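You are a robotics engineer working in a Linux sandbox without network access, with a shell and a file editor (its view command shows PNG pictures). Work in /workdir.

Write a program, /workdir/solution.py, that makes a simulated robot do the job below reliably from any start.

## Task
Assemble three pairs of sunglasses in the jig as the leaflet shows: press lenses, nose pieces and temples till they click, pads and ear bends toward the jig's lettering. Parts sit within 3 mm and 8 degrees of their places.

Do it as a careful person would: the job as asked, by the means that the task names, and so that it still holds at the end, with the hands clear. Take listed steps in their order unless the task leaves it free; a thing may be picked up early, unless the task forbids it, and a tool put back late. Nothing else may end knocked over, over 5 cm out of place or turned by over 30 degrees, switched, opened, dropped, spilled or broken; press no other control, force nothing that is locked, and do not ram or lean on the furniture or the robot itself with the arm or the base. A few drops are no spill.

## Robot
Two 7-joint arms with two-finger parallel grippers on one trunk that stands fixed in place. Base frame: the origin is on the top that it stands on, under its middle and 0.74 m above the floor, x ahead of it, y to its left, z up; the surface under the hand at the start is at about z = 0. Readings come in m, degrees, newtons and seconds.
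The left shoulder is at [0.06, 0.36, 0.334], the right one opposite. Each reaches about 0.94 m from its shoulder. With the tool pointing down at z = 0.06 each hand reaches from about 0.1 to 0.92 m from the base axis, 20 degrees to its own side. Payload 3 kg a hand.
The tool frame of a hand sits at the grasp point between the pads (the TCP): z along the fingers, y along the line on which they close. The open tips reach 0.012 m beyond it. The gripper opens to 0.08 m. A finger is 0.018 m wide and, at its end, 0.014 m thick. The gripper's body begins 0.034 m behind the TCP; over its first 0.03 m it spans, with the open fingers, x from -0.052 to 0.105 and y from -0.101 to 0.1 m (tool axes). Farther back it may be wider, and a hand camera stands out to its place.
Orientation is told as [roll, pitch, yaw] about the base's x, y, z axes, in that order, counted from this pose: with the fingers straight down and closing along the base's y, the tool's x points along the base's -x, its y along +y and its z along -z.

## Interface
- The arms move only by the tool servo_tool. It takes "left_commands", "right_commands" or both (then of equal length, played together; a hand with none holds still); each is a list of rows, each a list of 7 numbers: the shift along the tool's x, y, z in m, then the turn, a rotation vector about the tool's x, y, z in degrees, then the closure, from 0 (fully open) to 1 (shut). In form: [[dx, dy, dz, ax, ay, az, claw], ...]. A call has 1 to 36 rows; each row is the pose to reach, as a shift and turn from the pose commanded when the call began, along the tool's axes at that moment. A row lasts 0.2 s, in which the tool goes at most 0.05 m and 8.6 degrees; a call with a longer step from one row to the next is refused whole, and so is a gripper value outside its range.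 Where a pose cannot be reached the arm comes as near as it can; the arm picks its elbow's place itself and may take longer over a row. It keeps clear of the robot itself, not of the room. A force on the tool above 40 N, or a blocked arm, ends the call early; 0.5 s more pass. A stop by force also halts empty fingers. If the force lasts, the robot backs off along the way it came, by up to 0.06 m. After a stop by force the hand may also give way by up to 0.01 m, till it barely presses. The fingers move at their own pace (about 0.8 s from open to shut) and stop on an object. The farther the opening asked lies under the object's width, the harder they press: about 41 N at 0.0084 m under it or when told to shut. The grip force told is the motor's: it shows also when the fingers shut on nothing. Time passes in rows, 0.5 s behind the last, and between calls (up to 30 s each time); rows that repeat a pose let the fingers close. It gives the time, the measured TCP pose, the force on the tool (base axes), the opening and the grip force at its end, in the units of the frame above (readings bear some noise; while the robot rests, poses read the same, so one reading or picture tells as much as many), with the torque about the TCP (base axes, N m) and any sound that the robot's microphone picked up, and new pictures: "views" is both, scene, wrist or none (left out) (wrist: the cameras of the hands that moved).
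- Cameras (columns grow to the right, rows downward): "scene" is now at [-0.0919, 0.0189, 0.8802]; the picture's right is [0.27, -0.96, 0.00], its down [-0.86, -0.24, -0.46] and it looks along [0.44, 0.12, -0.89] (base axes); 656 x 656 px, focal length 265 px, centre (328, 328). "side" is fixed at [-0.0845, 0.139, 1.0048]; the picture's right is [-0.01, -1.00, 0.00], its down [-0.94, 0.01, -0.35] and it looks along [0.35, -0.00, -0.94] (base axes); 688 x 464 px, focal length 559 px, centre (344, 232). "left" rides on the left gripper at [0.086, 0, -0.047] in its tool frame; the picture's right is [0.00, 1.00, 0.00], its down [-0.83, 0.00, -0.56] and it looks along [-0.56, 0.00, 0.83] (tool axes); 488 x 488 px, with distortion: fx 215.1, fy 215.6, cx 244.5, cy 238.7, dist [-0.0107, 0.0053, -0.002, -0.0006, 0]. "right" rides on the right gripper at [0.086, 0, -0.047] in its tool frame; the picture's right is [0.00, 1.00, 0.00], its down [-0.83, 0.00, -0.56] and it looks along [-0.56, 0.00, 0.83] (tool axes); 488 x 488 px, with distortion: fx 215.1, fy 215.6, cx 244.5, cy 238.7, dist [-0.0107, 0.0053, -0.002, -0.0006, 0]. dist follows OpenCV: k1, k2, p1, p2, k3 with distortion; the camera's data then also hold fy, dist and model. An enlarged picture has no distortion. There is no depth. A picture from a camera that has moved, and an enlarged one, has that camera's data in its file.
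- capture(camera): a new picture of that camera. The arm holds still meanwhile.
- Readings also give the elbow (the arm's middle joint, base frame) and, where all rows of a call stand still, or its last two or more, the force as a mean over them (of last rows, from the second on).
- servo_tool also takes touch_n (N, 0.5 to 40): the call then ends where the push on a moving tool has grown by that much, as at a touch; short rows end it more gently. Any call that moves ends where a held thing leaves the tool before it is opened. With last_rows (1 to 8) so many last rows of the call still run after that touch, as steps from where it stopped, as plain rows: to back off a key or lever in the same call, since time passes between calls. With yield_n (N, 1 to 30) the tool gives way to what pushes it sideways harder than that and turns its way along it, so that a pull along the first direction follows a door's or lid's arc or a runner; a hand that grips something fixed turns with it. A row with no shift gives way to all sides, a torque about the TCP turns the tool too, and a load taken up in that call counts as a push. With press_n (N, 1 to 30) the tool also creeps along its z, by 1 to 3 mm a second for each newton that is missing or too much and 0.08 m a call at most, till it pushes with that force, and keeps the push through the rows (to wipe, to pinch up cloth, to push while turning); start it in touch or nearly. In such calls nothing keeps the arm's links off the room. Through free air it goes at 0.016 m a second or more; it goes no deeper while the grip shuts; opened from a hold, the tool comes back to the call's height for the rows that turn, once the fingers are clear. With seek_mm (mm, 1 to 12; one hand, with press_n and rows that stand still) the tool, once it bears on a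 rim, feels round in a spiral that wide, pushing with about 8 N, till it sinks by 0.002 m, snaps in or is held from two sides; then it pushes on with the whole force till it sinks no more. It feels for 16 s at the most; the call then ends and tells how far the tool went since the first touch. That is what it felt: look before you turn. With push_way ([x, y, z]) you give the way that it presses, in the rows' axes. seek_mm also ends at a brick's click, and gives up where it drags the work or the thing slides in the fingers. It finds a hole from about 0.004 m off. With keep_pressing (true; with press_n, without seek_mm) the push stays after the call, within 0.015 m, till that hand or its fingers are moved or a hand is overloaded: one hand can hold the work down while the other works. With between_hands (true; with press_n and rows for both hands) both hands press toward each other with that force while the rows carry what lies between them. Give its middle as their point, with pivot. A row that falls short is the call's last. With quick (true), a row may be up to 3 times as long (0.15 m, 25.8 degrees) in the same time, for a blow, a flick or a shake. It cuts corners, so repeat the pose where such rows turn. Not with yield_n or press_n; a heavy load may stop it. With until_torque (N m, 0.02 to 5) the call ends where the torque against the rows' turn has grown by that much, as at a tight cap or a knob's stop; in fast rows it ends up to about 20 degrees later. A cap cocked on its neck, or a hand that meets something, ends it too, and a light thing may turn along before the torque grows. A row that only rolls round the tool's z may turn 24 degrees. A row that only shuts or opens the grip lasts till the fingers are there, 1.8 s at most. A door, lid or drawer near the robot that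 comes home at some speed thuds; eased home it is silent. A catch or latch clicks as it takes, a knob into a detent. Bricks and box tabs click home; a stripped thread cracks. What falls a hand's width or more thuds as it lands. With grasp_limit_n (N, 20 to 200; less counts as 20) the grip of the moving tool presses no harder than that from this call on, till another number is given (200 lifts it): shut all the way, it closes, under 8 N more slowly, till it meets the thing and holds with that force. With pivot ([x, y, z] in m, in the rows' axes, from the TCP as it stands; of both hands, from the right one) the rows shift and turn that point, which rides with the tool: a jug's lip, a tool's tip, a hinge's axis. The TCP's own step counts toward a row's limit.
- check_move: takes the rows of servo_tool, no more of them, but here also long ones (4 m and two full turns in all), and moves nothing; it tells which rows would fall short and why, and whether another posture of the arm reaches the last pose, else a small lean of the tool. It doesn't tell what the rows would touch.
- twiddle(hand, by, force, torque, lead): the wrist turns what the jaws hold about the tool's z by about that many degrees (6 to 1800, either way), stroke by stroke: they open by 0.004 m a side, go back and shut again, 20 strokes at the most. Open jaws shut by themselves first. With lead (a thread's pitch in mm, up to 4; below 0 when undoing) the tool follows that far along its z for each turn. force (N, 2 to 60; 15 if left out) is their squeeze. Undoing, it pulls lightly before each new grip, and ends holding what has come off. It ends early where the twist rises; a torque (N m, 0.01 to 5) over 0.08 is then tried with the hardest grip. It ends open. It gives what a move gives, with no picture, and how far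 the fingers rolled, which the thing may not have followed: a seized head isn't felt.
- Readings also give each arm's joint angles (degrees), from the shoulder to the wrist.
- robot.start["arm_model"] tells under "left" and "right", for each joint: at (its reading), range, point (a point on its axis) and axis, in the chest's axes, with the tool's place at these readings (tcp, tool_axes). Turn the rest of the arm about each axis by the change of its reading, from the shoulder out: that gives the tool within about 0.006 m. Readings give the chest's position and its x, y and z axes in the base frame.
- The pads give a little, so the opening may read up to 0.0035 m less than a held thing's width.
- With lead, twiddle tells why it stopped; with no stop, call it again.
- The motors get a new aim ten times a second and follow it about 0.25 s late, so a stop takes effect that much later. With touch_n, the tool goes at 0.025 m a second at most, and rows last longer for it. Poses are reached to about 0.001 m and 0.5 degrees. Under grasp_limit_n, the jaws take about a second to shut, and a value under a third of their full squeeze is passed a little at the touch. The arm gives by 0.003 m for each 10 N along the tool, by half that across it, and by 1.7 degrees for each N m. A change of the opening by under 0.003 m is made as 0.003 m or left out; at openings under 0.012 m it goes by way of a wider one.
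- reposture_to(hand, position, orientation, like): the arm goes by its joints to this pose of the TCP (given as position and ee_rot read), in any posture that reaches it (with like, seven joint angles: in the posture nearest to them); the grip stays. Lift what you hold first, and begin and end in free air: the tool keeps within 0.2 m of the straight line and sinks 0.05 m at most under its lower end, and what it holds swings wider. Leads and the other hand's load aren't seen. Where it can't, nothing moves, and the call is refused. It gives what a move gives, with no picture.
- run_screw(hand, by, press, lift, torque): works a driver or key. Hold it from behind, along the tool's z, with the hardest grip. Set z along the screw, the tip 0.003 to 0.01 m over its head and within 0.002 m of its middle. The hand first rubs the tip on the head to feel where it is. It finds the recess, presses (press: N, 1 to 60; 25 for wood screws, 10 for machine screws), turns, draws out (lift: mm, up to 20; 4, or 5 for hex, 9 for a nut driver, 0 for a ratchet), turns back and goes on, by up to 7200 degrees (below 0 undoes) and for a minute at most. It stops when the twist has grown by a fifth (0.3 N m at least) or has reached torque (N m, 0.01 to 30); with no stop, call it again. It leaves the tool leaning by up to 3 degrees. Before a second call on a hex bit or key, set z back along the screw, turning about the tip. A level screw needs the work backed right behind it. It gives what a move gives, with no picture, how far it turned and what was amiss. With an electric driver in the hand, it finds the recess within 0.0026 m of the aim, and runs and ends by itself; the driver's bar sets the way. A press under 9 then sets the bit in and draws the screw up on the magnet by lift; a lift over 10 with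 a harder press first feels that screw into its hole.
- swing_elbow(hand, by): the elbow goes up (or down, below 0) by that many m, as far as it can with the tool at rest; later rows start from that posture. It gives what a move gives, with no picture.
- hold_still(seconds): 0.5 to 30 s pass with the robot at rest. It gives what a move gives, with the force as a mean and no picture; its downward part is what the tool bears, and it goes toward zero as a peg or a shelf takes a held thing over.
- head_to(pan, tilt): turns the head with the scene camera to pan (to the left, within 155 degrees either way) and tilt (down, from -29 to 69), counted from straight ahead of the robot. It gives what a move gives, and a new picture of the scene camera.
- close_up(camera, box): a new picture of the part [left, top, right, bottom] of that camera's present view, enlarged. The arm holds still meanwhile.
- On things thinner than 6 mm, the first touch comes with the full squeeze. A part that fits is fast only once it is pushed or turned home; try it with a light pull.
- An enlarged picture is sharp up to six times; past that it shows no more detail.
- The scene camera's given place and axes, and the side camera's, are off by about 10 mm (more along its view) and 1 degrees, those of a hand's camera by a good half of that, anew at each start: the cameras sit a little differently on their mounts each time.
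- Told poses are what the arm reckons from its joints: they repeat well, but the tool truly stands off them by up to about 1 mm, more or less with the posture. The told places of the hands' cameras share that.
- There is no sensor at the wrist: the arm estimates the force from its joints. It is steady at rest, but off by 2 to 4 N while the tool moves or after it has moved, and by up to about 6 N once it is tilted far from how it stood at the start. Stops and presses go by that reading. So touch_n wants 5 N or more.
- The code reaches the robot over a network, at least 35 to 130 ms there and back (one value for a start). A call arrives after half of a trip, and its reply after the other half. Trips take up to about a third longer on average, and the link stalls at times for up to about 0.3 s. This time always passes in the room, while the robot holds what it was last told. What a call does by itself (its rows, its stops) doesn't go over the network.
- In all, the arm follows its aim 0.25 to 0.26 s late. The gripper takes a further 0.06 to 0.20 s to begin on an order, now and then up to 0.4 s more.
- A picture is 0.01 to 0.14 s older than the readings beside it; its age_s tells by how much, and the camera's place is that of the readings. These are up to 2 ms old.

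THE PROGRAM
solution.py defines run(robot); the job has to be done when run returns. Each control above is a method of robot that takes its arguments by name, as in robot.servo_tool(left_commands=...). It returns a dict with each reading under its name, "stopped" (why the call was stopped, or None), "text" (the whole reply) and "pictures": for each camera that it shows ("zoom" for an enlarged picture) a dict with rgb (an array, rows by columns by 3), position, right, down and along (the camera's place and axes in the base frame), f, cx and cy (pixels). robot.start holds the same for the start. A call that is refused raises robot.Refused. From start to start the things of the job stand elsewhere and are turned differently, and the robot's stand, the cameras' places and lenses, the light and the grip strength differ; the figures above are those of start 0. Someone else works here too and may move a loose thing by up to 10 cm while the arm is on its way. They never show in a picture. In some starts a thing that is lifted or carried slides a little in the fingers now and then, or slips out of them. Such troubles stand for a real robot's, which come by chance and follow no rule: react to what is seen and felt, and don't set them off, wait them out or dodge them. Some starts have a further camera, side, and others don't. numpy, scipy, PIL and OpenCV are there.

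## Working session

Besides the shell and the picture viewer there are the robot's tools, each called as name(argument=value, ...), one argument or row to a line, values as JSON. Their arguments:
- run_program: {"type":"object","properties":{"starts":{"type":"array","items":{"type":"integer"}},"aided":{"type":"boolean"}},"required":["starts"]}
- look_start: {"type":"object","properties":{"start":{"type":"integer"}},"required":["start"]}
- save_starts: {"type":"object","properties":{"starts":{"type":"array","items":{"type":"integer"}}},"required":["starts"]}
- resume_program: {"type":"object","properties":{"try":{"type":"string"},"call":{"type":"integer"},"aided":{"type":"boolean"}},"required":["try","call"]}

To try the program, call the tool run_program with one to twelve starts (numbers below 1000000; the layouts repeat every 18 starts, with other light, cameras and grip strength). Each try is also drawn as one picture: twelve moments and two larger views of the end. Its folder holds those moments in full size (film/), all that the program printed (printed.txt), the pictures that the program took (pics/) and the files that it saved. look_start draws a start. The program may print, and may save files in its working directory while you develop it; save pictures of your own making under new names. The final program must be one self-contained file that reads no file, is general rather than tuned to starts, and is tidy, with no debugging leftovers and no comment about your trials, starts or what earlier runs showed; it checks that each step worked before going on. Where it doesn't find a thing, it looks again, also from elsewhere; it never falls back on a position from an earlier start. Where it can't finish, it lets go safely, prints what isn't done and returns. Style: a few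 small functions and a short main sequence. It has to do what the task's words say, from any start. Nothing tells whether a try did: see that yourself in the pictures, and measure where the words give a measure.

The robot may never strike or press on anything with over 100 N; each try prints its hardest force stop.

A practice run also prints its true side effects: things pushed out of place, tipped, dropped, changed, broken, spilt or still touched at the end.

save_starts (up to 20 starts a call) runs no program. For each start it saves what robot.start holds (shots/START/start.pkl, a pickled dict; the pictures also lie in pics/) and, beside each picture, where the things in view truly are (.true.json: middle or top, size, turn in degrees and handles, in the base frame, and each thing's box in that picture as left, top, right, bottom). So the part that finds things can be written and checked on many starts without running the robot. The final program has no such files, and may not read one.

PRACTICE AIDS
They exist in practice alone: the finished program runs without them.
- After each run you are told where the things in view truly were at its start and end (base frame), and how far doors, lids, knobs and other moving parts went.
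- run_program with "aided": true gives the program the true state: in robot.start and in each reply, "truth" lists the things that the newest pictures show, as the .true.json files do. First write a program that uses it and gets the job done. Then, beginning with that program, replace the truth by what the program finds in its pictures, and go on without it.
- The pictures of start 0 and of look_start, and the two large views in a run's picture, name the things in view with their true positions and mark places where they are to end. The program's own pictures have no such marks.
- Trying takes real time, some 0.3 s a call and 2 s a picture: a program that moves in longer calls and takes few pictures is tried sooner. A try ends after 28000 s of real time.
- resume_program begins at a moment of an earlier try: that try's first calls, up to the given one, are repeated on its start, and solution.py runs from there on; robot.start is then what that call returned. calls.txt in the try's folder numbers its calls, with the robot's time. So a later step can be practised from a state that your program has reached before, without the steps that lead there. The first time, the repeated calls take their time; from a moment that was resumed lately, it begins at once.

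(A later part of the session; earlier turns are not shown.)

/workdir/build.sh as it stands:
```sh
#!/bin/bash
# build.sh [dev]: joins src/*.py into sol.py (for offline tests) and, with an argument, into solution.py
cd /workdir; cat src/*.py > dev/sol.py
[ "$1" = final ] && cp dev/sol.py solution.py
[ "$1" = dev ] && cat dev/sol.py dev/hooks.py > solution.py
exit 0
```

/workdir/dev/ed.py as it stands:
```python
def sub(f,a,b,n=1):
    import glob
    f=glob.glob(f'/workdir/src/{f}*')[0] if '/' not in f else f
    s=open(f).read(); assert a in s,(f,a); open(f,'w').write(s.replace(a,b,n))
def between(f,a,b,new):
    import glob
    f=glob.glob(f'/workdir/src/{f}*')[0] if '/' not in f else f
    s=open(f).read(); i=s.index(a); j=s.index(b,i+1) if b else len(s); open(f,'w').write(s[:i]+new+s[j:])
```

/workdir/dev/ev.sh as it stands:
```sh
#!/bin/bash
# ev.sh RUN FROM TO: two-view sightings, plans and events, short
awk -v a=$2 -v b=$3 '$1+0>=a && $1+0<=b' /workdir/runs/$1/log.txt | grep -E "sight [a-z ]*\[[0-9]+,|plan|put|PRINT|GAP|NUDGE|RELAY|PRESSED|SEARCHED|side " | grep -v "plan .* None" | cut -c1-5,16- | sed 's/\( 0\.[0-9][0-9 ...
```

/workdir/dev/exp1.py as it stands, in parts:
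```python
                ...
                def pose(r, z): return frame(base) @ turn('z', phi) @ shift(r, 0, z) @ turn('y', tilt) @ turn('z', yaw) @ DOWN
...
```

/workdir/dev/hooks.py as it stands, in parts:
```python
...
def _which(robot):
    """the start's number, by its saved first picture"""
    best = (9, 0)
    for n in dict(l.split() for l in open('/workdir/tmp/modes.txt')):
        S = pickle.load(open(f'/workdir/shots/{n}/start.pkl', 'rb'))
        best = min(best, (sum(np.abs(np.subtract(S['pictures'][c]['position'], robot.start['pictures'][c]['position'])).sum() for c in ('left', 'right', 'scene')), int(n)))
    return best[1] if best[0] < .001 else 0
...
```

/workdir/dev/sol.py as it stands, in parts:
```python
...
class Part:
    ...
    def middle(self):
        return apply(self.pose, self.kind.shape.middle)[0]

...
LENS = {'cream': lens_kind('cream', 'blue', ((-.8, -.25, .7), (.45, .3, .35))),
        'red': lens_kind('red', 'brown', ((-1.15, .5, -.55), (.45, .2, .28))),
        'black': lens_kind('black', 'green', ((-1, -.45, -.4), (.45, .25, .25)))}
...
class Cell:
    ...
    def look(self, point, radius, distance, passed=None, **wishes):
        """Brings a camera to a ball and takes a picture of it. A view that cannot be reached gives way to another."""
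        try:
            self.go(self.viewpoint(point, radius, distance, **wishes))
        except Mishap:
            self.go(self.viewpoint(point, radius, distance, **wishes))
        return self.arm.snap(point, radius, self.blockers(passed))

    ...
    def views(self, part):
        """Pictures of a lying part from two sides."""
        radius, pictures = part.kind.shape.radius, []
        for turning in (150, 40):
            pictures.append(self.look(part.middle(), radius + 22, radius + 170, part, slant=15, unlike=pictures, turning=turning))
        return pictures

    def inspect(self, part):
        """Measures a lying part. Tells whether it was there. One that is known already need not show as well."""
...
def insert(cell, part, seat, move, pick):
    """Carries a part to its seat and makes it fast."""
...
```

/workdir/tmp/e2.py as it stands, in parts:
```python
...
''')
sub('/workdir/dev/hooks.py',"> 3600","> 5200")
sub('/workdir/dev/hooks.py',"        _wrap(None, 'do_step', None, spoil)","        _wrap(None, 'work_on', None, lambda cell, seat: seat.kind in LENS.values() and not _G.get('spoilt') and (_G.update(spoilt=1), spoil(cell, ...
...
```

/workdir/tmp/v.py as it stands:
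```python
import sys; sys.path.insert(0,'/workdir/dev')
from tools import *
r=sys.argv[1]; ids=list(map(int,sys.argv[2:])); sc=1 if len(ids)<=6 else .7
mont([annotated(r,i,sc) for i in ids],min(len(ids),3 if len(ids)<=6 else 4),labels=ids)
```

resume_program(
  try="039_start77",
  call=465,
  aided=true,
)

```text
start 77: the program crashed; ended at 928 s after 0 calls; force stops 1, the hardest at 40 N; side effects: none; picture: runs/040_start77/film.png
truly, at the start (base frame, m): black sunglass front middle [0.123, -0.06, 0.006], turned -94.0 degrees; red sunglass front middle [0.241, -0.028, 0.023], turned -153.0 degrees; cream sunglass front middle [0.364, 0.159, 0.024], turned -164.0 degrees; square green lens middle [0.24, -0.246, 0.024], turned -84.0 degrees; black click-in temple middle [0.335, 0.273, 0.078], turned 180.0 degrees; square green lens middle [0.238, -0.339, 0.016], turned -87.0 degrees; black click-in temple middle [0.295, 0.273, 0.078], turned 180.0 degrees; nose piece middle [0.275, -0.445, 0.005], turned 23.0 degrees; round brown lens middle [0.387, -0.24, 0.024], turned -90.0 degrees; red click-in temple middle [0.255, 0.273, 0.078], turned 180.0 degrees; round brown lens middle [0.387, -0.305, 0.024], turned -89.0 degrees; red click-in temple middle [0.215, 0.273, 0.078], turned 180.0 degrees; nose piece middle [0.359, -0.486, 0.005], turned -6.0 degrees; oval blue lens middle [0.314, -0.243, 0.024], turned -90.0 degrees; cream click-in temple middle [0.415, 0.273, 0.078], turned 180.0 degrees; oval blue lens middle [0.315, -0.312, 0.024], turned -90.0 degrees
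truly, at the end (base frame, m): black sunglass front middle [0.387, -0.08, 0.019], turned -90.0 degrees; red sunglass front middle [0.315, -0.08, 0.019], turned -90.0 degrees; cream sunglass front middle [0.243, -0.08, 0.019], turned -90.0 degrees; square green lens middle [0.387, -0.113, 0.016], turned -90.0 degrees; black click-in temple middle [0.335, 0.273, 0.078], turned 180.0 degrees; square green lens middle [0.244, -0.339, 0.025], turned -112.0 degrees; black click-in temple middle [0.295, 0.273, 0.078], turned 180.0 degrees; nose piece middle [0.275, -0.445, 0.005], turned 23.0 degrees; round brown lens middle [0.315, -0.047, 0.016], turned -152.0 degrees; red click-in temple middle [0.255, 0.273, 0.078], turned 180.0 degrees; round brown lens middle [0.315, -0.113, 0.016], turned -127.0 degrees; red click-in temple middle [0.215, 0.273, 0.078], turned 180.0 degrees; nose piece middle [0.359, -0.486, 0.005], turned -6.0 degrees; oval blue lens middle [0.243, -0.047, 0.016], turned -90.0 degrees; cream click-in temple middle [0.415, 0.273, 0.078], turned 180.0 degrees; oval blue lens middle [0.243, -0.113, 0.016], turned -92.0 degrees
Traceback (most recent call last):
  File "solution.py", line 2004, in run
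    proxy = _Proxy(robot); _G['start'] = _which(robot)
                                         ~~~~~~^^^^^^^
  File "solution.py", line 2000, in _which
    best = min(best, (sum(np.abs(np.subtract(S['pictures'][c]['position'], robot.start['pictures'][c]['position'])).sum() for c in ('left', 'right', 'scene')), int(n)))
                      ~~~^^^^^^^^^^^^^^^^^^^^^^^^^^^^^^^^^^^^^^^^^^^^^^^^^^^^^^^^^^^^^^^^^^^^^^^^^^^^^^^^^^^^^^^^^^^^^^^^^^^^^^^^^^^^^^^^^^^^^^^^^^^^^^^^^^^^^
  File "solution.py", line 2000, in <genexpr>
    best = min(best, (sum(np.abs(np.subtract(S['pictures'][c]['position'], robot.start['pictures'][c]['position'])).sum() for c in ('left', 'right', 'scene')), int(n)))
                                                                           ~~~~~~~~~~~~~~~~~~~~~~~^^^
KeyError: 'left'
```

```bash
cd /workdir && python - <<'E'
import sys; sys.path.insert(0,'dev')
from ed import *
sub('/workdir/dev/hooks.py',"_G['start'] = _which(robot)","_G['start'] = 0 if os.path.exists('/workdir/tmp/resume.txt') else _which(robot)")
E
./build.sh dev
```

```text
(no output)
```

resume_program(
  try="039_start77",
  call=465,
  aided=true,
)

```text
start 77: the program ran to its end; ended at 2117 s after 655 calls; force stops 0; side effects: none; picture: runs/041_start77/film.png
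truly, at the start (base frame, m): black sunglass front middle [0.123, -0.06, 0.006], turned -94.0 degrees; red sunglass front middle [0.241, -0.028, 0.023], turned -153.0 degrees; cream sunglass front middle [0.364, 0.159, 0.024], turned -164.0 degrees; square green lens middle [0.24, -0.246, 0.024], turned -84.0 degrees; black click-in temple middle [0.335, 0.273, 0.078], turned 180.0 degrees; square green lens middle [0.238, -0.339, 0.016], turned -87.0 degrees; black click-in temple middle [0.295, 0.273, 0.078], turned 180.0 degrees; nose piece middle [0.275, -0.445, 0.005], turned 23.0 degrees; round brown lens middle [0.387, -0.24, 0.024], turned -90.0 degrees; red click-in temple middle [0.255, 0.273, 0.078], turned 180.0 degrees; round brown lens middle [0.387, -0.305, 0.024], turned -89.0 degrees; red click-in temple middle [0.215, 0.273, 0.078], turned 180.0 degrees; nose piece middle [0.359, -0.486, 0.005], turned -6.0 degrees; oval blue lens middle [0.314, -0.243, 0.024], turned -90.0 degrees; cream click-in temple middle [0.415, 0.273, 0.078], turned 180.0 degrees; oval blue lens middle [0.315, -0.312, 0.024], turned -90.0 degrees
truly, at the end (base frame, m): black sunglass front middle [0.387, -0.08, 0.019], turned -90.0 degrees; red sunglass front middle [0.315, -0.08, 0.019], turned -90.0 degrees; cream sunglass front middle [0.243, -0.08, 0.019], turned -90.0 degrees; square green lens middle [0.387, -0.113, 0.016], turned -90.0 degrees; black click-in temple middle [0.381, -0.013, 0.091], turned -90.0 degrees; square green lens middle [0.387, -0.047, 0.016], turned 89.0 degrees; black click-in temple middle [0.381, -0.146, 0.091], turned -90.0 degrees; nose piece middle [0.246, -0.08, 0.024], turned -90.0 degrees; round brown lens middle [0.315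, -0.047, 0.016], turned -152.0 degrees; red click-in temple middle [0.309, -0.013, 0.091], turned -90.0 degrees; round brown lens middle [0.315, -0.113, 0.016], turned -127.0 degrees; red click-in temple middle [0.308, -0.146, 0.091], turned -91.0 degrees; nose piece middle [0.318, -0.08, 0.024], turned -90.0 degrees; oval blue lens middle [0.243, -0.047, 0.016], turned -90.0 degrees; cream click-in temple middle [0.237, -0.014, 0.091], turned -89.0 degrees; oval blue lens middle [0.243, -0.113, 0.016], turned -92.0 degrees
All three pairs are assembled.
```

```bash
cd /workdir && rm tmp/resume.txt; bash dev/ev.sh 041_start77 0 640 | head -30
```

```text
 473 sight green lens [101, 102] 0.12 [-67 -251 13][-88 49 -114]  tilt 88
 473 a green lens is no longer where it was.
 480 sight green lens [104, 105] 0.28 [-72 -259 21][1 87 -20]  tilt 88
 513 sight green lens [114, 115, 114, 115] 0.58 [71 -32 15][-0 -1 0]  tilt 0
 518 sight green lens [116, 117, 116, 117] 0.54 [71 -32 15][0 -0 -0]  tilt 0
 557 sight green lens [125, 126, 125, 126] 0.53 [71 -32 15][0 -0 -180 ]  tilt 0
 597 SEARCHED missing ['green lens']
 617 sight green lens [148, 149] 0.38 [-71 -258 23][19 88 -2]  tilt 88
 617 SEARCHED missing []
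 621 sight green lens [150, 151] 0.12 [-71 -255 -4][150 84 126]  tilt 88
 621 a green lens is no longer where it was.
 628 sight green lens [153, 154] 0.35 [-71 -259 24][-15 87 -37]  tilt 88
 628 SEARCHED missing []
```

```bash
cd /workdir && bash dev/ev.sh 041_start77 629 760 | head -24; python tmp/v.py 041_start77 101 102 104 105 150 151
```

```text
 648 sight green lens [161, 162] 0.36 [-71 -259 24][-14 88 -36]  tilt 88
 648 plan green lens right cost 3 open 60 pick [-60 -264 27][-0 48 -22]
 659  goal [-165 144 6][0 20 -90]
 667 GAP green lens -1.3
 676 sight green lens [166, 167] 0.61 [-160 147 1][-0 -1 92]  tilt 0
 676 plan green lens right cost 0 open 50 pick [-160 146 13][-1 0 -177]
 701 ASIDE side same
 701  goal [72 33 15][0 0 0]
 710 GAP green lens 4.5
 725 PRESSED green lens True
 731 sight N [178, 179] 0.50 [-41 -359 4][-0 -0 113]  tilt 0
 731 plan N right cost 0 open 30 pick [-37 -367 13][0 0 -84]
 748  goal [-64 -0 23][0 0 -0]
 756 GAP N 1.6
```

View /workdir/tmp/a.png

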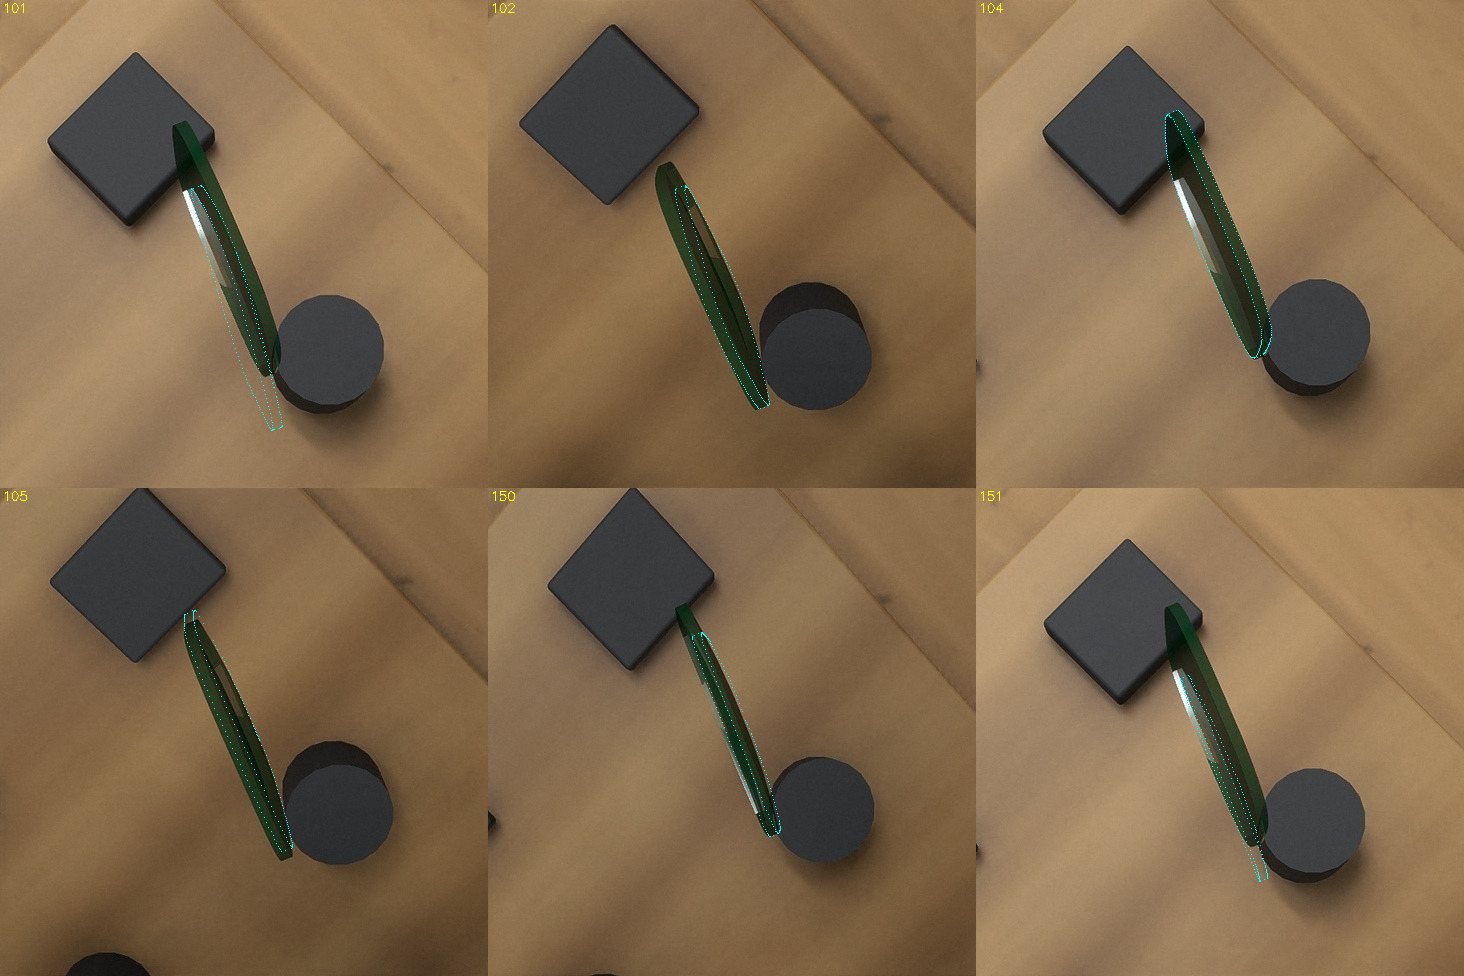

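```bash
cd /workdir && python - <<'E'
import sys; sys.path.insert(0,'dev')
from ed import *
between('70','    def views(','    def inspect(','''    def views(self, part):
        """Pictures of a lying part from two sides. A lens that stands on its edge is seen by its faces."""
        radius, normal, pictures = part.kind.shape.radius, part.pose[:3, 2], []
        on_edge = part.kind in LENS.values() and abs(normal[2]) < .4
        for turning, side in ((150, 1), (40, -1)):
            pictures.append(self.look(part.middle(), radius + 22, radius + 170, part, slant=15, unlike=pictures,
                                      heading=side * normal if on_edge else None, turning=turning))
        return pictures

''')
E
./build.sh; for r in 83 96 99 100; do echo == $r; grep -E "PRINT|ASIDE|SEARCHED|END" runs/039_start$r/log.txt | cut -c1-11,16-110 | sed 's/PRINT Trying again://'; done
```

```text
== 83
 179   365  SEARCHED missing []
 184   372   ASIDE red front
 241   487   ASIDE nose piece
 361   714   ASIDE blue lens
 370   736   the fingers missed a blue lens.
 378   749   ASIDE blue lens
 378   749   ASIDE NUDGE
 401   816   ASIDE green lens
 575  1132   ASIDE blue lens
 688  1343   ASIDE nose piece
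 707  1390   the left arm found no way.
 718  1408   ASIDE nose piece
 732  1447   the left arm found no way.
 780  1528   ASIDE nose piece
 789  1544   the fingers missed a nose piece.
 795  1550   ASIDE nose piece
 808  1591   the left arm found no way.
1029  1980  SEARCHED missing ['nose piece']
1037  1995   ASIDE nose piece
1296  2438   ASIDE FRONTS 3
1296  2438  PRINT All three pairs are assembled.
1298  2442  END
== 96
 158   335  SEARCHED missing []
 170   358   a cream front is no longer where it was.
 174   364  SEARCHED missing []
 250   522   a black front does not lie on its seat.
 285   588   a nose piece is no longer where it was.
 288   596  SEARCHED missing []
 373   752   a blue lens slipped out of the fingers.
 376   755  SEARCHED missing []
 381   762   ASIDE blue lens
 433   866   ASIDE side same
 653  1262   ASIDE nose piece
 722  1393   a nose piece did not click.
 727  1397   ASIDE nose piece
 735  1420   a nose piece slipped out of the fingers.
 795  1528  SEARCHED missing []
 843  1611   ASIDE nose piece
 893  1702   a nose piece does not lie on its seat.
 910  1727   ASIDE FRONTS 3
1140  2112   ASIDE FRONTS 3
1140  2112  PRINT All three pairs are assembled.
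1142  2116  END
== 99
 174   340  SEARCHED missing []
 210   408   ASIDE nose piece
 423   809   a brown lens slipped out of the fingers.
 426   812  SEARCHED missing []
 456   862   ASIDE side same
 521   973   ASIDE green lens
 542  1033   the left arm found no way.
 548  1039   ASIDE green lens
 559  1066   the fingers missed a green lens.
 572  1090   ASIDE green lens
 585  1119   the fingers missed a green lens.
 590  1124   ASIDE green lens
 600  1151   the fingers missed a green lens.
 727  1395  SEARCHED missing ['green lens']
 735  1408   ASIDE green lens
 775  1478   ASIDE FRONTS 3
 905  1702   ASIDE nose piece
1170  2162   ASIDE FRONTS 3
1170  2162  PRINT All three pairs are assembled.
1172  2167  END
== 100
 162   339  SEARCHED missing []
 249   506   ASIDE nose piece
 342   690   a blue lens does not lie on its seat.
 347   710   ASIDE blue lens
 347   710   ASIDE NUDGE
 347   710   a blue lens cannot be moved from where it lies.
 352   745   ASIDE blue lens
 352   745   ASIDE NUDGE
 352   745   a blue lens cannot be moved from where it lies.
 384   820   a blue lens does not go down.
 429   917   the right arm found no way.
 450   950   ASIDE blue lens
 450   950   ASIDE NUDGE
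 450   950   a blue lens cannot be moved from where it lies.
 613  1254   ASIDE blue lens
 613  1254   ASIDE NUDGE
 613  1254   a blue lens cannot be moved from where it lies.
 618  1289   ASIDE blue lens
 627  1331   the fingers missed a blue lens.
 646  1355   ASIDE FRONTS 3
 714  1477   ASIDE nose piece
1073  2085   ASIDE FRONTS 3
1073  2085  PRINT All three pairs are assembled.
1075  2090  END
```

```bash
cd /workdir && bash dev/ev.sh 039_start100 320 700 | grep -v -E "green|brown" | head -50; echo; bash dev/ev.sh 039_start83 680 1060 | head -50
```

```text
 321  goal [-72 -33 15][0 0 0]
 327 GAP blue lens 3.8
 338 PRESSED blue lens False
 342 sight blue lens [87, 88, 87, 88] 0.77 [-72 -32 16][2 2 -8]  tilt 1
 342 a blue lens does not lie on its seat.
 347 sight blue lens [89, 90, 89, 90] 0.79 [-72 -32 16][-0 0 -7]  tilt 1
 347 ASIDE NUDGE
 347 a blue lens cannot be moved from where it lies.
 352 sight blue lens [91, 92, 91, 92] 0.79 [-72 -32 17 ][-0 -0 172]  tilt 1
 352 ASIDE NUDGE
 352 a blue lens cannot be moved from where it lies.
 358 sight blue lens [93, 94] 0.77 [0 -159 23][-0 -0 0]  tilt 0
 358 plan blue lens right cost 0 open 46 pick [0 -160 36][-0 -20 90]
 367  goal [-72 33 15][-0 0 0]
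 374 GAP blue lens 47.2
 379 GAP blue lens 47.2
 384 GAP blue lens 47.2
 384 a blue lens does not go down.
 386  goal [-165 -340 1][0 0 90]
 393 GAP blue lens -0.1
 403 sight blue lens [104, 105] 0.84 [-165 -338 1][-0 -0 88]  tilt 0
 403 plan blue lens right cost 0 open 46 pick [-164 -339 14][0 20 -1]
 411  goal [-72 33 15][0 0 0]
 429 the right arm found no way.
 430  goal [-165 -340 1][0 0 135]
 441 GAP blue lens 0.6
 450 sight blue lens [109, 110, 109, 110] 0.80 [-73 -32 16][-2 -2 171]  tilt 1
 450 ASIDE NUDGE
 450 a blue lens cannot be moved from where it lies.
 465  goal [0 -33 15][0 0 0]
 503  goal [0 33 15][0 0 0]
 546  goal [72 -33 15][0 0 0]
 585  goal [72 33 15][0 0 0]
 613 sight blue lens [131, 132, 131, 132] 0.84 [-72 -32 17][-1 -1 172]  tilt 1
 613 ASIDE NUDGE
 613 a blue lens cannot be moved from where it lies.
 618 sight blue lens [133, 134, 133, 134] 0.82 [-72 -32 17][0 0 -7]  tilt 1
 618 plan blue lens right cost 11 open 52 rough pick [-74 -30 32][-0 35 -39]
 627 the fingers missed a blue lens.
 651 sight blue lens [142, 143] 0.78 [-164 -340 2 ][0 0 135]  tilt 0
 651 plan blue lens right cost 1 open 46 pick [-163 -338 14][-1 40 45]
 662  goal [-72 33 15][0 0 0]
 671 GAP blue lens 4.9
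 689 PRESSED blue lens True
 696 sight blue lens [147, 148, 147, 148] 0.76 [-71 -33 17 ][0 -1 -0]  tilt 0

 688 sight N [151, 152] 0.41 [-206 -255 5][-0 0 177]  tilt 0
 688 plan N left cost 4 open 31 rough pick [-200 -258 14][0 -24 -120]
 707 the left arm found no way.
 718 sight N [153, 154] 0.44 [-205 -255 6][0 0 177]  tilt 0
 718 plan N left cost 4 open 30 rough pick [-198 -257 14][0 -24 -150]
 732 the left arm found no way.
 740 sight N [155, 156] 0.45 [-161 105 5][0 0 43]  tilt 0
 740 plan N left cost 0 open 30 pick [-166 97 14 ][0 0 26]
 749  goal [8 0 23][0 0 0]
 755 GAP N 1.7
 763 sight N [160, 161] 0.56 [6 0 25][0 -0 -1]  tilt 0
 774 PRESSED N True
 780 sight N [162, 163] 0.44 [-206 -255 6 ][0 -0 177]  tilt 0
 780 plan N left cost 5 open 28 rough pick [-193 -255 16][0 46 0]
 789 the fingers missed a N.
 795 sight N [165, 166] 0.45 [-206 -255 5][-0 0 177 ]  tilt 0
 795 plan N left cost 4 open 31 rough pick [-198 -255 14][0 -24 -130]
 808 the left arm found no way.
 833 sight N [171, 172] 0.44 [-205 -255 5][-0 0 177]  tilt 0
 838 sight N [173, 174] 0.48 [-206 -255 5][0 -0 177]  tilt 0
 850 sight N [177, 178] 0.14 [156 -183 13][85 -51 -175]  tilt 0
 859 sight N [179, 180] 0.21 [165 -184 10][-90 17 -3]  tilt 0
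 869 sight N [183, 184] 0.51 [-64 0 23][-0 0 -0]  tilt 0
 873 sight N [185, 186] 0.55 [7 0 23][0 -0 -0]  tilt 0
 877 sight N [187, 188] 0.54 [-64 0 23][0 0 -0]  tilt 0
 881 sight N [189, 190] 0.14 [-10 -70 8][-47 -66 -129]  tilt 0
 885 sight N [191, 192] 0.57 [7 -0 23][0 -0 -0]  tilt 0
 893 sight N [194, 195] 0.15 [62 -70 15][-0 -2 -170]  tilt 0
 897 sight N [196, 197] 0.14 [61 -76 6][88 17 -90]  tilt 0
 901 sight N [198, 199] 0.16 [61 -1 9][109 -2 178]  tilt 0
 910 sight N [202, 203] 0.14 [-77 68 25][8 -31 173]  tilt 0
 914 sight N [204, 205] 0.12 [3 2 10][12 9 -2]  tilt 0
 918 sight N [206, 207] 0.14 [-80 69 17 ][-17 -33 -177]  tilt 0
 922 sight N [208, 209] 0.52 [8 0 23][0 0 -0]  tilt 0
 930 sight N [210, 211] 0.08 [-109 48 13][-117 1 89 ]  tilt 0
 934 sight N [212, 213] 0.16 [-11 68 9][21 72 22]  tilt 0
 942 sight N [215, 216] 0.13 [61 71 15][-0 -0 170]  tilt 0
 946 sight N [217, 218] 0.14 [70 69 6][74 7 -4]  tilt 0
 994 sight N [234, 235] 0.07 [-293 -407 9][126 -36 -47]  tilt 0
1008 sight N [237, 238] 0.12 [-303 -237 25][3 -13 16]  tilt 0
1023 sight N [242, 243] 0.12 [-329 305 3][-31 -30 -159]  tilt 0
1029 SEARCHED missing ['N']
1037 sight N [245, 246] 0.44 [-205 -255 6][0 -0 177 ]  tilt 0
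1037 plan N left cost 5 open 27 rough pick [-189 -256 16][-0 46 -20]
1046  goal [-208 -16 4][0 0 135]
1054 GAP N 0.3
```

```bash
cd /workdir && awk '($1+0>=312 && $1+0<=338) || ($1+0>=366 && $1+0<=376)' runs/039_start100/log.txt | cut -c1-5,16-190
```

```text
 312     pic 83 r
 312    sight blue lens [82, 83] 0.65 0.65 0.65 0.65 0.65 0.65 0.65 0.65 0.65 0.65 0.64 0.64 0.64 0.34 0.33 0.29 0.25 0.18 0.18 0.16 0.15 0.15 [  -0.2 -231.9   24.2][-0.1 -0.6 -0.4
 312   plan blue lens right cost 0.0 open 46 pick [  -0.3 -231.9   35.4][-0.6  0.1 89.6]
 313     . repos r  [307.1  39.8 107.2] [ 0  0 45] F [ 0 -2  2] w0.0 q[ 55  12   3 143  -2  25  15]  
 314     . repos r  [315.6  38.4  75.1] [ 0  0 90] F [-1 -2  2] w0.0 q[ 55  17   2 142  -3  21 -30]  
 315     . servo r  [315.5  38.4  75.2] [ 0  0 90] F [-1 -2  2] w46.5   
 316     pic 84 r
 316    fit blue lens [84] [   0.1 -232.5   24.1][ 0.4 -0.6  0.3] d [ 0.3 -0.6  0.2  0.5  0.1  0.7] sup 0.85
 317     . servo r  [315.4  38.5  75.2] [-1  0 90] F [ 0 -1  4] w46.5   
 318     . servo r {'touch_n': 8} [315.3  38.1  53.7] [-1  0 90] F [ 0 -1  3] w46.5   
 319     . servo r {'touch_n': 6} [315.4  38.   36.2] [-1  0 90] F [-2  0  3] w46.5   
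 320     . servo r {'grasp_limit_n': 22} [315.4  38.   36.2] [-1  0 90] F [-2  0  3] w32.8   
 321     . servo r  [315.4  37.7  75.9] [-1  0 90] F [-2 -1  1] w32.8   
 321    put [-72.  -32.6  34.1][ 0. -0. 90.] goal [-72.  -33.   15.6][0. 0. 0.]
 322     . repos r  [244.  238.2  74. ] [ 0  0 90] F [-2 -2  2] w32.8 q[ 62  36  12 110 -11  36 -10]  
 323     pic 85 r
 323    fit cream front [85] [-72.4  -0.2  13.4][ 0.1  0.  -0.2] d [-0.4 -0.2  0.4  0.1  0.  -0.2] sup 0.67
 324     pic 86 r
 324    fit blue lens [86] [-71.5 -32.8  62.2][-0.  -0.1  0.9] d [ 0.  -0.3  0.3  0.1 -0.2  1. ] sup 0.86
 324    fit blue lens [86] [-71.5 -33.1  62.4][-0.2  0.2  0.6] d [ 0.  -0.5  0.4 -0.1  0.1  0.6] sup 0.86
 324   HOLD blue lens [-0.3 -0.   0.3 -0.2  0.1  1. ]
 325     . servo r  [244.1 238.1  74.2] [ 0  0 89] F [-2 -1  2] w32.8   
 326     . servo r {'touch_n': 8} [243.7 237.9  43.2] [ 0  0 89] F [-2  0  1] w32.8   
 327     . servo r {'touch_n': 6} [243.7 238.9  31.6] [ 0  0 89] F [-2 -1  3] w32.8   STOP l changed by as much as was asked; the commanded pose now lies on the row's line, as far 
 327   GAP blue lens 3.8
 328     . servo r  [243.9 238.4  31.6] [ 0  0 89] F [-1 -1  1] w36.0   
 329     . servo r  [243.9 238.4  31.5] [ 0  0 89] F [-1 -1  1] w46.0   
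 330     . servo r  [243.6 237.5  74.4] [ 0  0 89] F [-2 -1  2] w46.0   
 331     . servo r  [243.5 237.5  74.1] [ 0  0 89] F [-2 -1  2] w0.0   
 332     . repos r  [243.5 237.5  75.2] [ 0  0 89] F [-1 -2  1] w0.0 q[ 62  35  12 110 -12  36  -8]  
 333     . servo r  [243.5 237.5  75. ] [ 0  0 89] F [-1 -2  1] w0.0   
 334     . servo r {'touch_n': 8} [244.  237.7  46.1] [ 0  0 89] F [-1 -1  2] w0.0   
 335     . servo r {'touch_n': 6} [243.9 238.1  33.6] [ 0  0 89] F [0 0 3] w0.0   STOP l changed by as much as was asked; the commanded pose now lies on the row's line, as far alon
 336     . servo r {'press_n': 6} [243.2 238.   34. ] [ 0  0 89] F [-1  0  3] w3.1   STOP ol passed its limit at 40 N (the readings are from after the stop); the commanded pose is 
 337     . servo r  [242.8 237.6  33.6] [ 0  0 89] F [ 0 -1  1] w3.6   STOP ol passed its limit at 40 N (the readings are from after the stop); the commanded pose is now the measur
 338     . servo r  [243.1 237.8  75. ] [ 0  0 89] F [-2 -2  1] w0.0   
 338   PRESSED blue lens False
 366     . servo r {'grasp_limit_n': 22} [315.2 109.2  37.1] [  0 -20  89] F [-1 -1  2] w32.9   
 367     . servo r  [315.5 108.4  76.9] [  0 -20  89] F [-2  0  0] w32.9   
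 367    put [-72.   32.6  35.3][ -0. -20.  90.] goal [-72.   33.   15.6][-0.  0.  0.]
 368     REFUSED reposture_to it found no way there; nothing moved {'position': array([0.2, 0.3, 0.1]), 'like': array([ 55.6,  41.5,  17.8, 108.3, -17.8,  13.5,  -6. ])}
 369     . servo r  [244.7 301.5  75.7] [  0 -20  90] F [ 0 -1  1] w32.9   
 370     pic 96 r
 370    fit cream front [96] [-72.8  -0.4  12.7][ 0.1 -0.1 -0. ] d [-0.8 -0.4 -0.3  0.1 -0.1 -0. ] sup 0.61
 371     pic 97 r
 371    fit blue lens [97] [-70.8  31.7  62.6][0.2 0.  0.6] d [ 0.2  0.1  0.1 -0.  -0.3  0.4] sup 0.82
 371    fit blue lens [97] [-70.7  31.3  62.7][ 0.   0.6 -1.6] d [ 0.3 -0.4  0.2 -0.1  0.2 -1.8] sup 0.82
 371   HOLD blue lens [ 0.1  0.1  0.1 -0.2 -0.   0.5]
 372     . servo r  [244.8 301.4  75.7] [  0 -20  90] F [ 0 -1  1] w32.9   
 373     . servo r {'touch_n': 8} [244.8 301.4  75.7] [  0 -20  90] F [ 0 -1  1] w32.9  right hand out of reach, approached as far as the arm can: row 1 (row 1: the arm would meet 
 374     . servo r {'touch_n': 6} [244.8 301.4  75.7] [  0 -20  90] F [ 0 -1  1] w32.9  right hand out of reach, approached as far as the arm can: row 3 (row 3: the arm would meet 
 374   GAP blue lens 47.2
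 375     pic 98 r
 375    fit cream front [98] [-72.9  -0.4  12.8][-0.1 -0.1 -0. ] d [-0.9 -0.4 -0.2 -0.1 -0.1 -0. ] sup 0.59
 376     pic 99 r
 376    fit blue lens [99] [-70.9  31.9  62.6][ 0.2 -0.1  1.2] d [-0.1  0.3 -0.   0.  -0.2  0.6] sup 0.81
 376    fit blue lens [99] [-70.9  31.4  62.7][ 0.1 -0.3  2.2] d [-0.2 -0.2  0.1 -0.1 -0.3  1.6] sup 0.83
 376   HOLD blue lens [ 0.2 -0.1 -0.1  0.1  0.   0.7]
```

```bash
cd /workdir && awk '($1+0>=411 && $1+0<=429) || ($1+0>=618 && $1+0<=628) || ($1+0>=689 && $1+0<=716)' runs/039_start100/log.txt | grep -v " pic " | cut -c1-5,16-170
```

```text
 411     . servo r  [150.9 -68.7  54.3] [ 0 19 -2] F [-2 -1  1] w32.6   
 411    put [-72.   31.5  35.2][  0.  20. -90.] goal [-72.   33.   15.6][0. 0. 0.]
 412     . repos r  [190.   62.8  54. ] [12 -3 91] F [-3 -3  3] w32.6 q[ 62  18  10 145  26  20 -44]  
 413     . repos r  [218.  190.4  59.8] [ -10   -5 -178] F [-2 -1  3] w32.6 q[  61   30   12  127    6   17 -116]  
 414     REFUSED reposture_to it found no way there; nothing moved {'position': array([0.2, 0.3, 0.1]), 'like': array([  55.6,   41.4,   17.8,  108.5,  -17.8,  
 415     . servo r  [236.2 272.   69.6] [  -9   14 -117] F [-2 -2  2] w32.6  right hand out of reach, approached as far as the arm can: row 23 (row 23: the arm 
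 416     . repos r  [257.3 180.4  57.7] [  1  -3 178] F [-1  1  2] w32.6 q[  55   32   14  120   -9   31 -103]  
 417     . repos r  [255.3  87.3  68.8] [ 16  10 113] F [ 0 -1  2] w32.6 q[ 62  25   3 126   3  48 -49]  
 418     . repos r  [226.6   5.1  99.3] [ 0 34 45] F [1 0 1] w32.6 q[ 61  18   0 132  10  64  10]  
 419     . repos r  [260.1  99.4  69.6] [ 16   7 121] F [-1 -2  1] w32.6 q[ 57  26   9 124  -1  47 -54]  
 420     . repos r  [264.4 203.6  60.4] [  -2   -1 -164] F [-2 -4  2] w32.6 q[  58   34   11  116   -8   30 -121]  
 421     REFUSED reposture_to it found no way there; nothing moved {'position': array([0.2, 0.3, 0.1]), 'like': array([  55.6,   41.4,   17.8,  108.5,  -17.8,  
 422     . servo r  [246.5 293.9  73.1] [ -2  18 -97] F [-1 -3  1] w32.6  right hand out of reach, approached as far as the arm can: row 29 (row 29: the arm wou
 423     . repos r  [267.5 194.9  56.1] [   0   -1 -169] F [0 2 2] w32.6 q[  54   34   15  116  -15   32 -112]  
 424     . repos r  [262.8  92.9  67.9] [ 15  10 120] F [0 0 2] w32.6 q[ 58  26   8 124  -3  48 -51]  
 425     . repos r  [226.8   4.9  98.6] [ 0 34 45] F [ 0 -1  3] w32.6 q[ 61  18   0 132  10  63  10]  
 426     . repos r  [260.   99.4  69.9] [ 15   7 121] F [-2 -1  1] w32.6 q[ 57  26   8 124  -1  47 -54]  
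 427     . repos r  [263.9 203.1  60.7] [  -2   -1 -164] F [ 0 -3  2] w32.6 q[  58   34   11  116   -8   30 -122]  
 428     REFUSED reposture_to it found no way there; nothing moved {'position': array([0.2, 0.3, 0.1]), 'like': array([  55.6,   41.4,   17.8,  108.5,  -17.8,  
 429     . servo r  [246.7 293.5  73.1] [ -2  18 -97] F [-2  0  1] w32.6  right hand out of reach, approached as far as the arm can: row 29 (row 29: the arm wou
 429  PRINT Trying again: the right arm found no way.
 618    sight blue lens [133, 134, 133, 134] 0.82 0.82 0.82 0.82 0.82 0.82 0.82 0.82 0.82 0.82 0.82 0.82 0.82 0.82 0.82 0.82 0.82 0.82 0.82 0.82 0.82 0.82 0.82 
 618   YAW blue lens False [-0.5  1.   1.8  0.3  0.3 -7.5] 4.3 [-98.0]
 618   plan blue lens None
 618   ASIDE blue lens
 618   plan blue lens right cost 11.5 open 52 rough pick [-74.2 -30.6  32.3][ -0.   35.  -39.8]
 619     . repos r  [241.9 240.1  73.5] [  0  35 -40] F [ 0 -1  0] w0.0 q[ 70  35  -1 112  62  39  57]  
 620     . servo r  [241.9 239.5  72.7] [  0  35 -40] F [-2 -2  3] w53.3   
 621    fit blue lens [135] [-72.4 -32.2  18.4][ 0.1 -0.1 -7.4] d [ 0.1 -0.1  1.  -0.2 -0.5  0.1] sup 0.93
 622     . servo r  [241.9 239.5  72.7] [  0  35 -40] F [-2 -2  2] w53.3   
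 623     . servo r {'touch_n': 8} [241.6 239.7  51.7] [  0  35 -40] F [-1  0  4] w53.3   
 624     . servo r {'touch_n': 6} [241.6 239.7  33.8] [  0  35 -40] F [-1 -1  4] w53.3   
 625     . servo r {'grasp_limit_n': 22} [242.  239.5  34.5] [  0  34 -40] F [ 0 -2  5] w0.0   
 626     . servo r  [241.4 239.7  33.7] [  0  34 -40] F [-2 -2  3] w52.6   
 627     . servo r  [241.8 239.2  72.9] [  0  34 -40] F [ 0  0 -1] w52.6   
 627  PRINT Trying again: the fingers missed a blue lens.
 628     . servo r  [241.9 239.3  93.1] [  0  34 -40] F [-2 -1  0] w52.6   
 689     . servo r  [243.5 302.   75. ] [   0    0 -150] F [ 0 -1 -1] w0.0   
 689   PRESSED blue lens True
 689  DONE blue lens [-72.   33.   15.6][0. 0. 0.]
 689  WORK blue lens cream (-72, -33, 15.6)
 690     . repos r  [265.1 314.3  60.7] [  -7   19 -122] F [-1 -2  0] w0.0 q[  57   45   15  103  -28   14 -148]  
 691     . repos r  [244.  299.8  76.4] [  0  41 -90] F [-1  0  1] w0.0 q[  56   45   12  114  -34  -18 -173]  
 692     . repos r  [261.3 271.7 102.3] [  -1   20 -113] F [-2  0  2] w0.0 q[  63   34    8  115  -20   12 -159]  
 693     . repos r  [220.5 214.9 157.1] [   0    0 -135] F [0 0 1] w0.0 q[  71   22    3  117   -2   41 -149]  
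 695     . repos r  [291.6 238.7 122.9] [  0 -15 180] F [-2 -1  2] w0.0 q[  64   34    2  100   16   53 -125]  
 696    sight blue lens [147, 148, 147, 148] 0.76 0.76 0.76 0.76 0.76 0.76 0.76 0.76 0.76 0.76 0.76 0.76 0.76 0.76 0.76 0.75 0.75 0.75 0.75 0.75 0.75 0.75 0.42 
 696   YAW blue lens True [ 0.3 -0.7 -0.7  0.5 -1.1 -0.4] 1.3 [-89.0]
 697     . repos r  [243.3 237.1  75.5] [  0   0 180] F [-2 -2  2] w0.0 q[ 60  35  13 110 -13  36 -99]  
 698     . servo r  [243.6 237.   75.4] [  0   0 180] F [-2 -2  2] w0.0   
 699     . servo r {'touch_n': 8} [243.9 237.2  45.9] [  0   0 180] F [-1  0  2] w0.0   
 700     . servo r {'touch_n': 6} [244.4 237.7  31.6] [  0   0 180] F [0 0 3] w0.0   STOP l changed by as much as was asked; the commanded pose now lies on the 
 701     . servo r {'press_n': 6} [244.3 237.9  31.6] [  0   0 180] F [ 0 -1  6] w0.0   
 702     . servo r {'press_n': 10} [244.5 238.   31.5] [  0   0 180] F [-1 -1 10] w0.0   
 703     . servo r {'press_n': 14} [244.5 238.   31.4] [  0   0 180] F [-2 -3 14] w0.0   
 704     . servo r {'press_n': 18} [244.5 238.   31.4] [  0   0 180] F [-2 -4 17] w0.0   
 705     . servo r {'press_n': 22} [244.5 238.   31.3] [  0   0 180] F [-2 -6 22] w0.0   
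 706     . servo r {'press_n': 26} [244.5 238.1  31.3] [  0   0 180] F [-2 -7 25] w0.0   
 707     . servo r {'press_n': 30} [244.3 237.7  30.2] [  0   0 180] F [-4 -7 29] w0.0  heard: snap 
 708     . servo r  [244.2 237.4  30.4] [  0   0 180] F [-2  2 11] w0.0   
 709     . servo r  [243.6 235.8  70.4] [  0   0 180] F [-1 -1  0] w0.0   
 710     . servo r  [243.7 235.5  75.5] [  0   0 180] F [ 0 -1  0] w0.0   
 710   PRESSED blue lens True
 710  WORK nose piece cream (-64, 0, 23.8)
 711     . repos r  [326.4 -20.4 142.4] [ 0  0 90] F [-1  1  1] w0.0 q[ 52   1   0 150   0  28 -38]  
 713     . repos r  [326.1  41.8  68.8] [ 0 34 90] F [0 0 4] w0.0 q[ 62  30   0 117 -17  65 -17]  
 714    sight nose piece [149, 150] 0.42 0.42 0.42 0.41 0.41 0.41 0.41 0.41 0.41 0.40 0.40 0.39 0.19 0.17 0.17 0.17 0.17 0.15 0.13 0.12 0.12 0.12 0.07 0.07 0.07
 714   plan nose piece None
 714   ASIDE nose piece
 714   plan nose piece right cost 3.3 open 31 rough pick [  11.8 -380.8   13.1][   0.    -0.  -109.8]
 715     . repos r  [326.7  41.4  99.6] [ 0 34 90] F [ 1 -1  1] w0.0 q[ 62  27   0 117 -16  68 -18]  
 716     . repos r  [450.3  67.7  91.3] [-14  34 134] F [-1  0  3] w0.0 q[ 63  28 -10 122 -59  37 -33]  
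```

```bash
cd /workdir && grep -h "PRINT Trying" runs/03[5-9]_*/log.txt | sed 's/.*Trying again: //; s/\(cream\|red\|black\|blue\|green\|brown\) //; s/\(left\|right\) //' | sort | uniq -c | sort -rn; grep -E "lens does not lie" runs/03[3-9]_*/log.txt | cut -c1-90; grep -h "YAW .* lens False" runs/03[3-9]_*/log.txt | cut -c1-110
```

```text
     73 a temple is no longer where it was.
     47 a lens cannot be moved from where it lies.
     24 a temple cannot be moved from where it lies.
     23 a lens slipped out of the fingers.
     23 a lens is no longer where it was.
     22 a nose piece slipped out of the fingers.
     22 a nose piece is no longer where it was.
     20 the fingers missed a front.
     20 a nose piece cannot be moved from where it lies.
     18 the fingers missed a lens.
     16 the arm found no way.
     16 a nose piece did not click.
     13 a temple slipped out of the fingers.
     11 the fingers missed a nose piece.
     11 a front slipped out of the fingers.
     10 a front is no longer where it was.
      5 a nose piece does not lie on its seat.
      5 a lens does not lie on its seat.
      5 a lens does not go down.
      4 a temple was not found.
      4 a lens cannot be set down as it is held.
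      4 a front does not go down.
      3 the fingers missed a temple.
      3 a lens was not found.
      3 a front was not found.
      2 a temple does not go down.
      2 a nose piece has turned in the fingers.
      2 a front does not lie on its seat.
      1 the arm was stopped on its way.
      1 a temple has turned in the fingers.
      1 a temple did not click.
      1 a nose piece was not found.
runs/036_start40/log.txt: 799  1525  363 PRINT Trying again: a green lens does not lie on 
runs/036_start40/log.txt: 874  1675  389 PRINT Trying again: a green lens does not lie on 
runs/036_start40/log.txt:1028  1977  471 PRINT Trying again: a green lens does not lie on 
runs/036_start53/log.txt: 495   940  198 PRINT Trying again: a green lens does not lie on 
runs/039_start100/log.txt: 342   690  202 PRINT Trying again: a blue lens does not lie on 
 799  1525  363  YAW green lens False [ 0.3 -0.2  5.2  9.7 -3.3 -0.8] 9.8 [-90.0]
 495   940  198  YAW green lens False [ 2.2 -3.6  0.1 -4.7 -2.8  0.5] 4.9 [-91.0]
 501   958  210  YAW green lens False [ 0.3 -3.7  0.2 -6.  -0.6 -0.7] 4.6 [-91.0]
 509   988  230  YAW green lens False [ 0.3 -4.3  3.8 -7.4 -0.2 -0.8] 8.1 [-91.0]
 575  1132  268  YAW green lens False [-1.4 -0.2  3.1 -0.2 -1.9 -0.7] 4.1 [-90.0]
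 592  1178  286  YAW green lens False [ 0.1 -1.3  3.3  1.4 -0.4 -1. ] 4.3 [-91.0]
 342   690  202  YAW blue lens False [-0.8  0.9 -0.6  2.7  2.4 -8.2] 4.7 [-98.0]
 347   710  216  YAW blue lens False [-0.7  0.8 -0.7 -0.1  0.6 -7.1] 3.9 [-98.0]
 352   745  266  YAW blue lens False [ -0.7   0.8  -0.7   0.2  -0.5 172.5] 4.1 [-98.0]
 613  1254  372  YAW blue lens False [ -0.6   0.7  -0.7   2.7  -3.1 172. ] 4.3 [-98.0]
 618  1289  404  YAW blue lens False [-0.5  1.   1.8  0.3  0.3 -7.5] 4.3 [-98.0]
```

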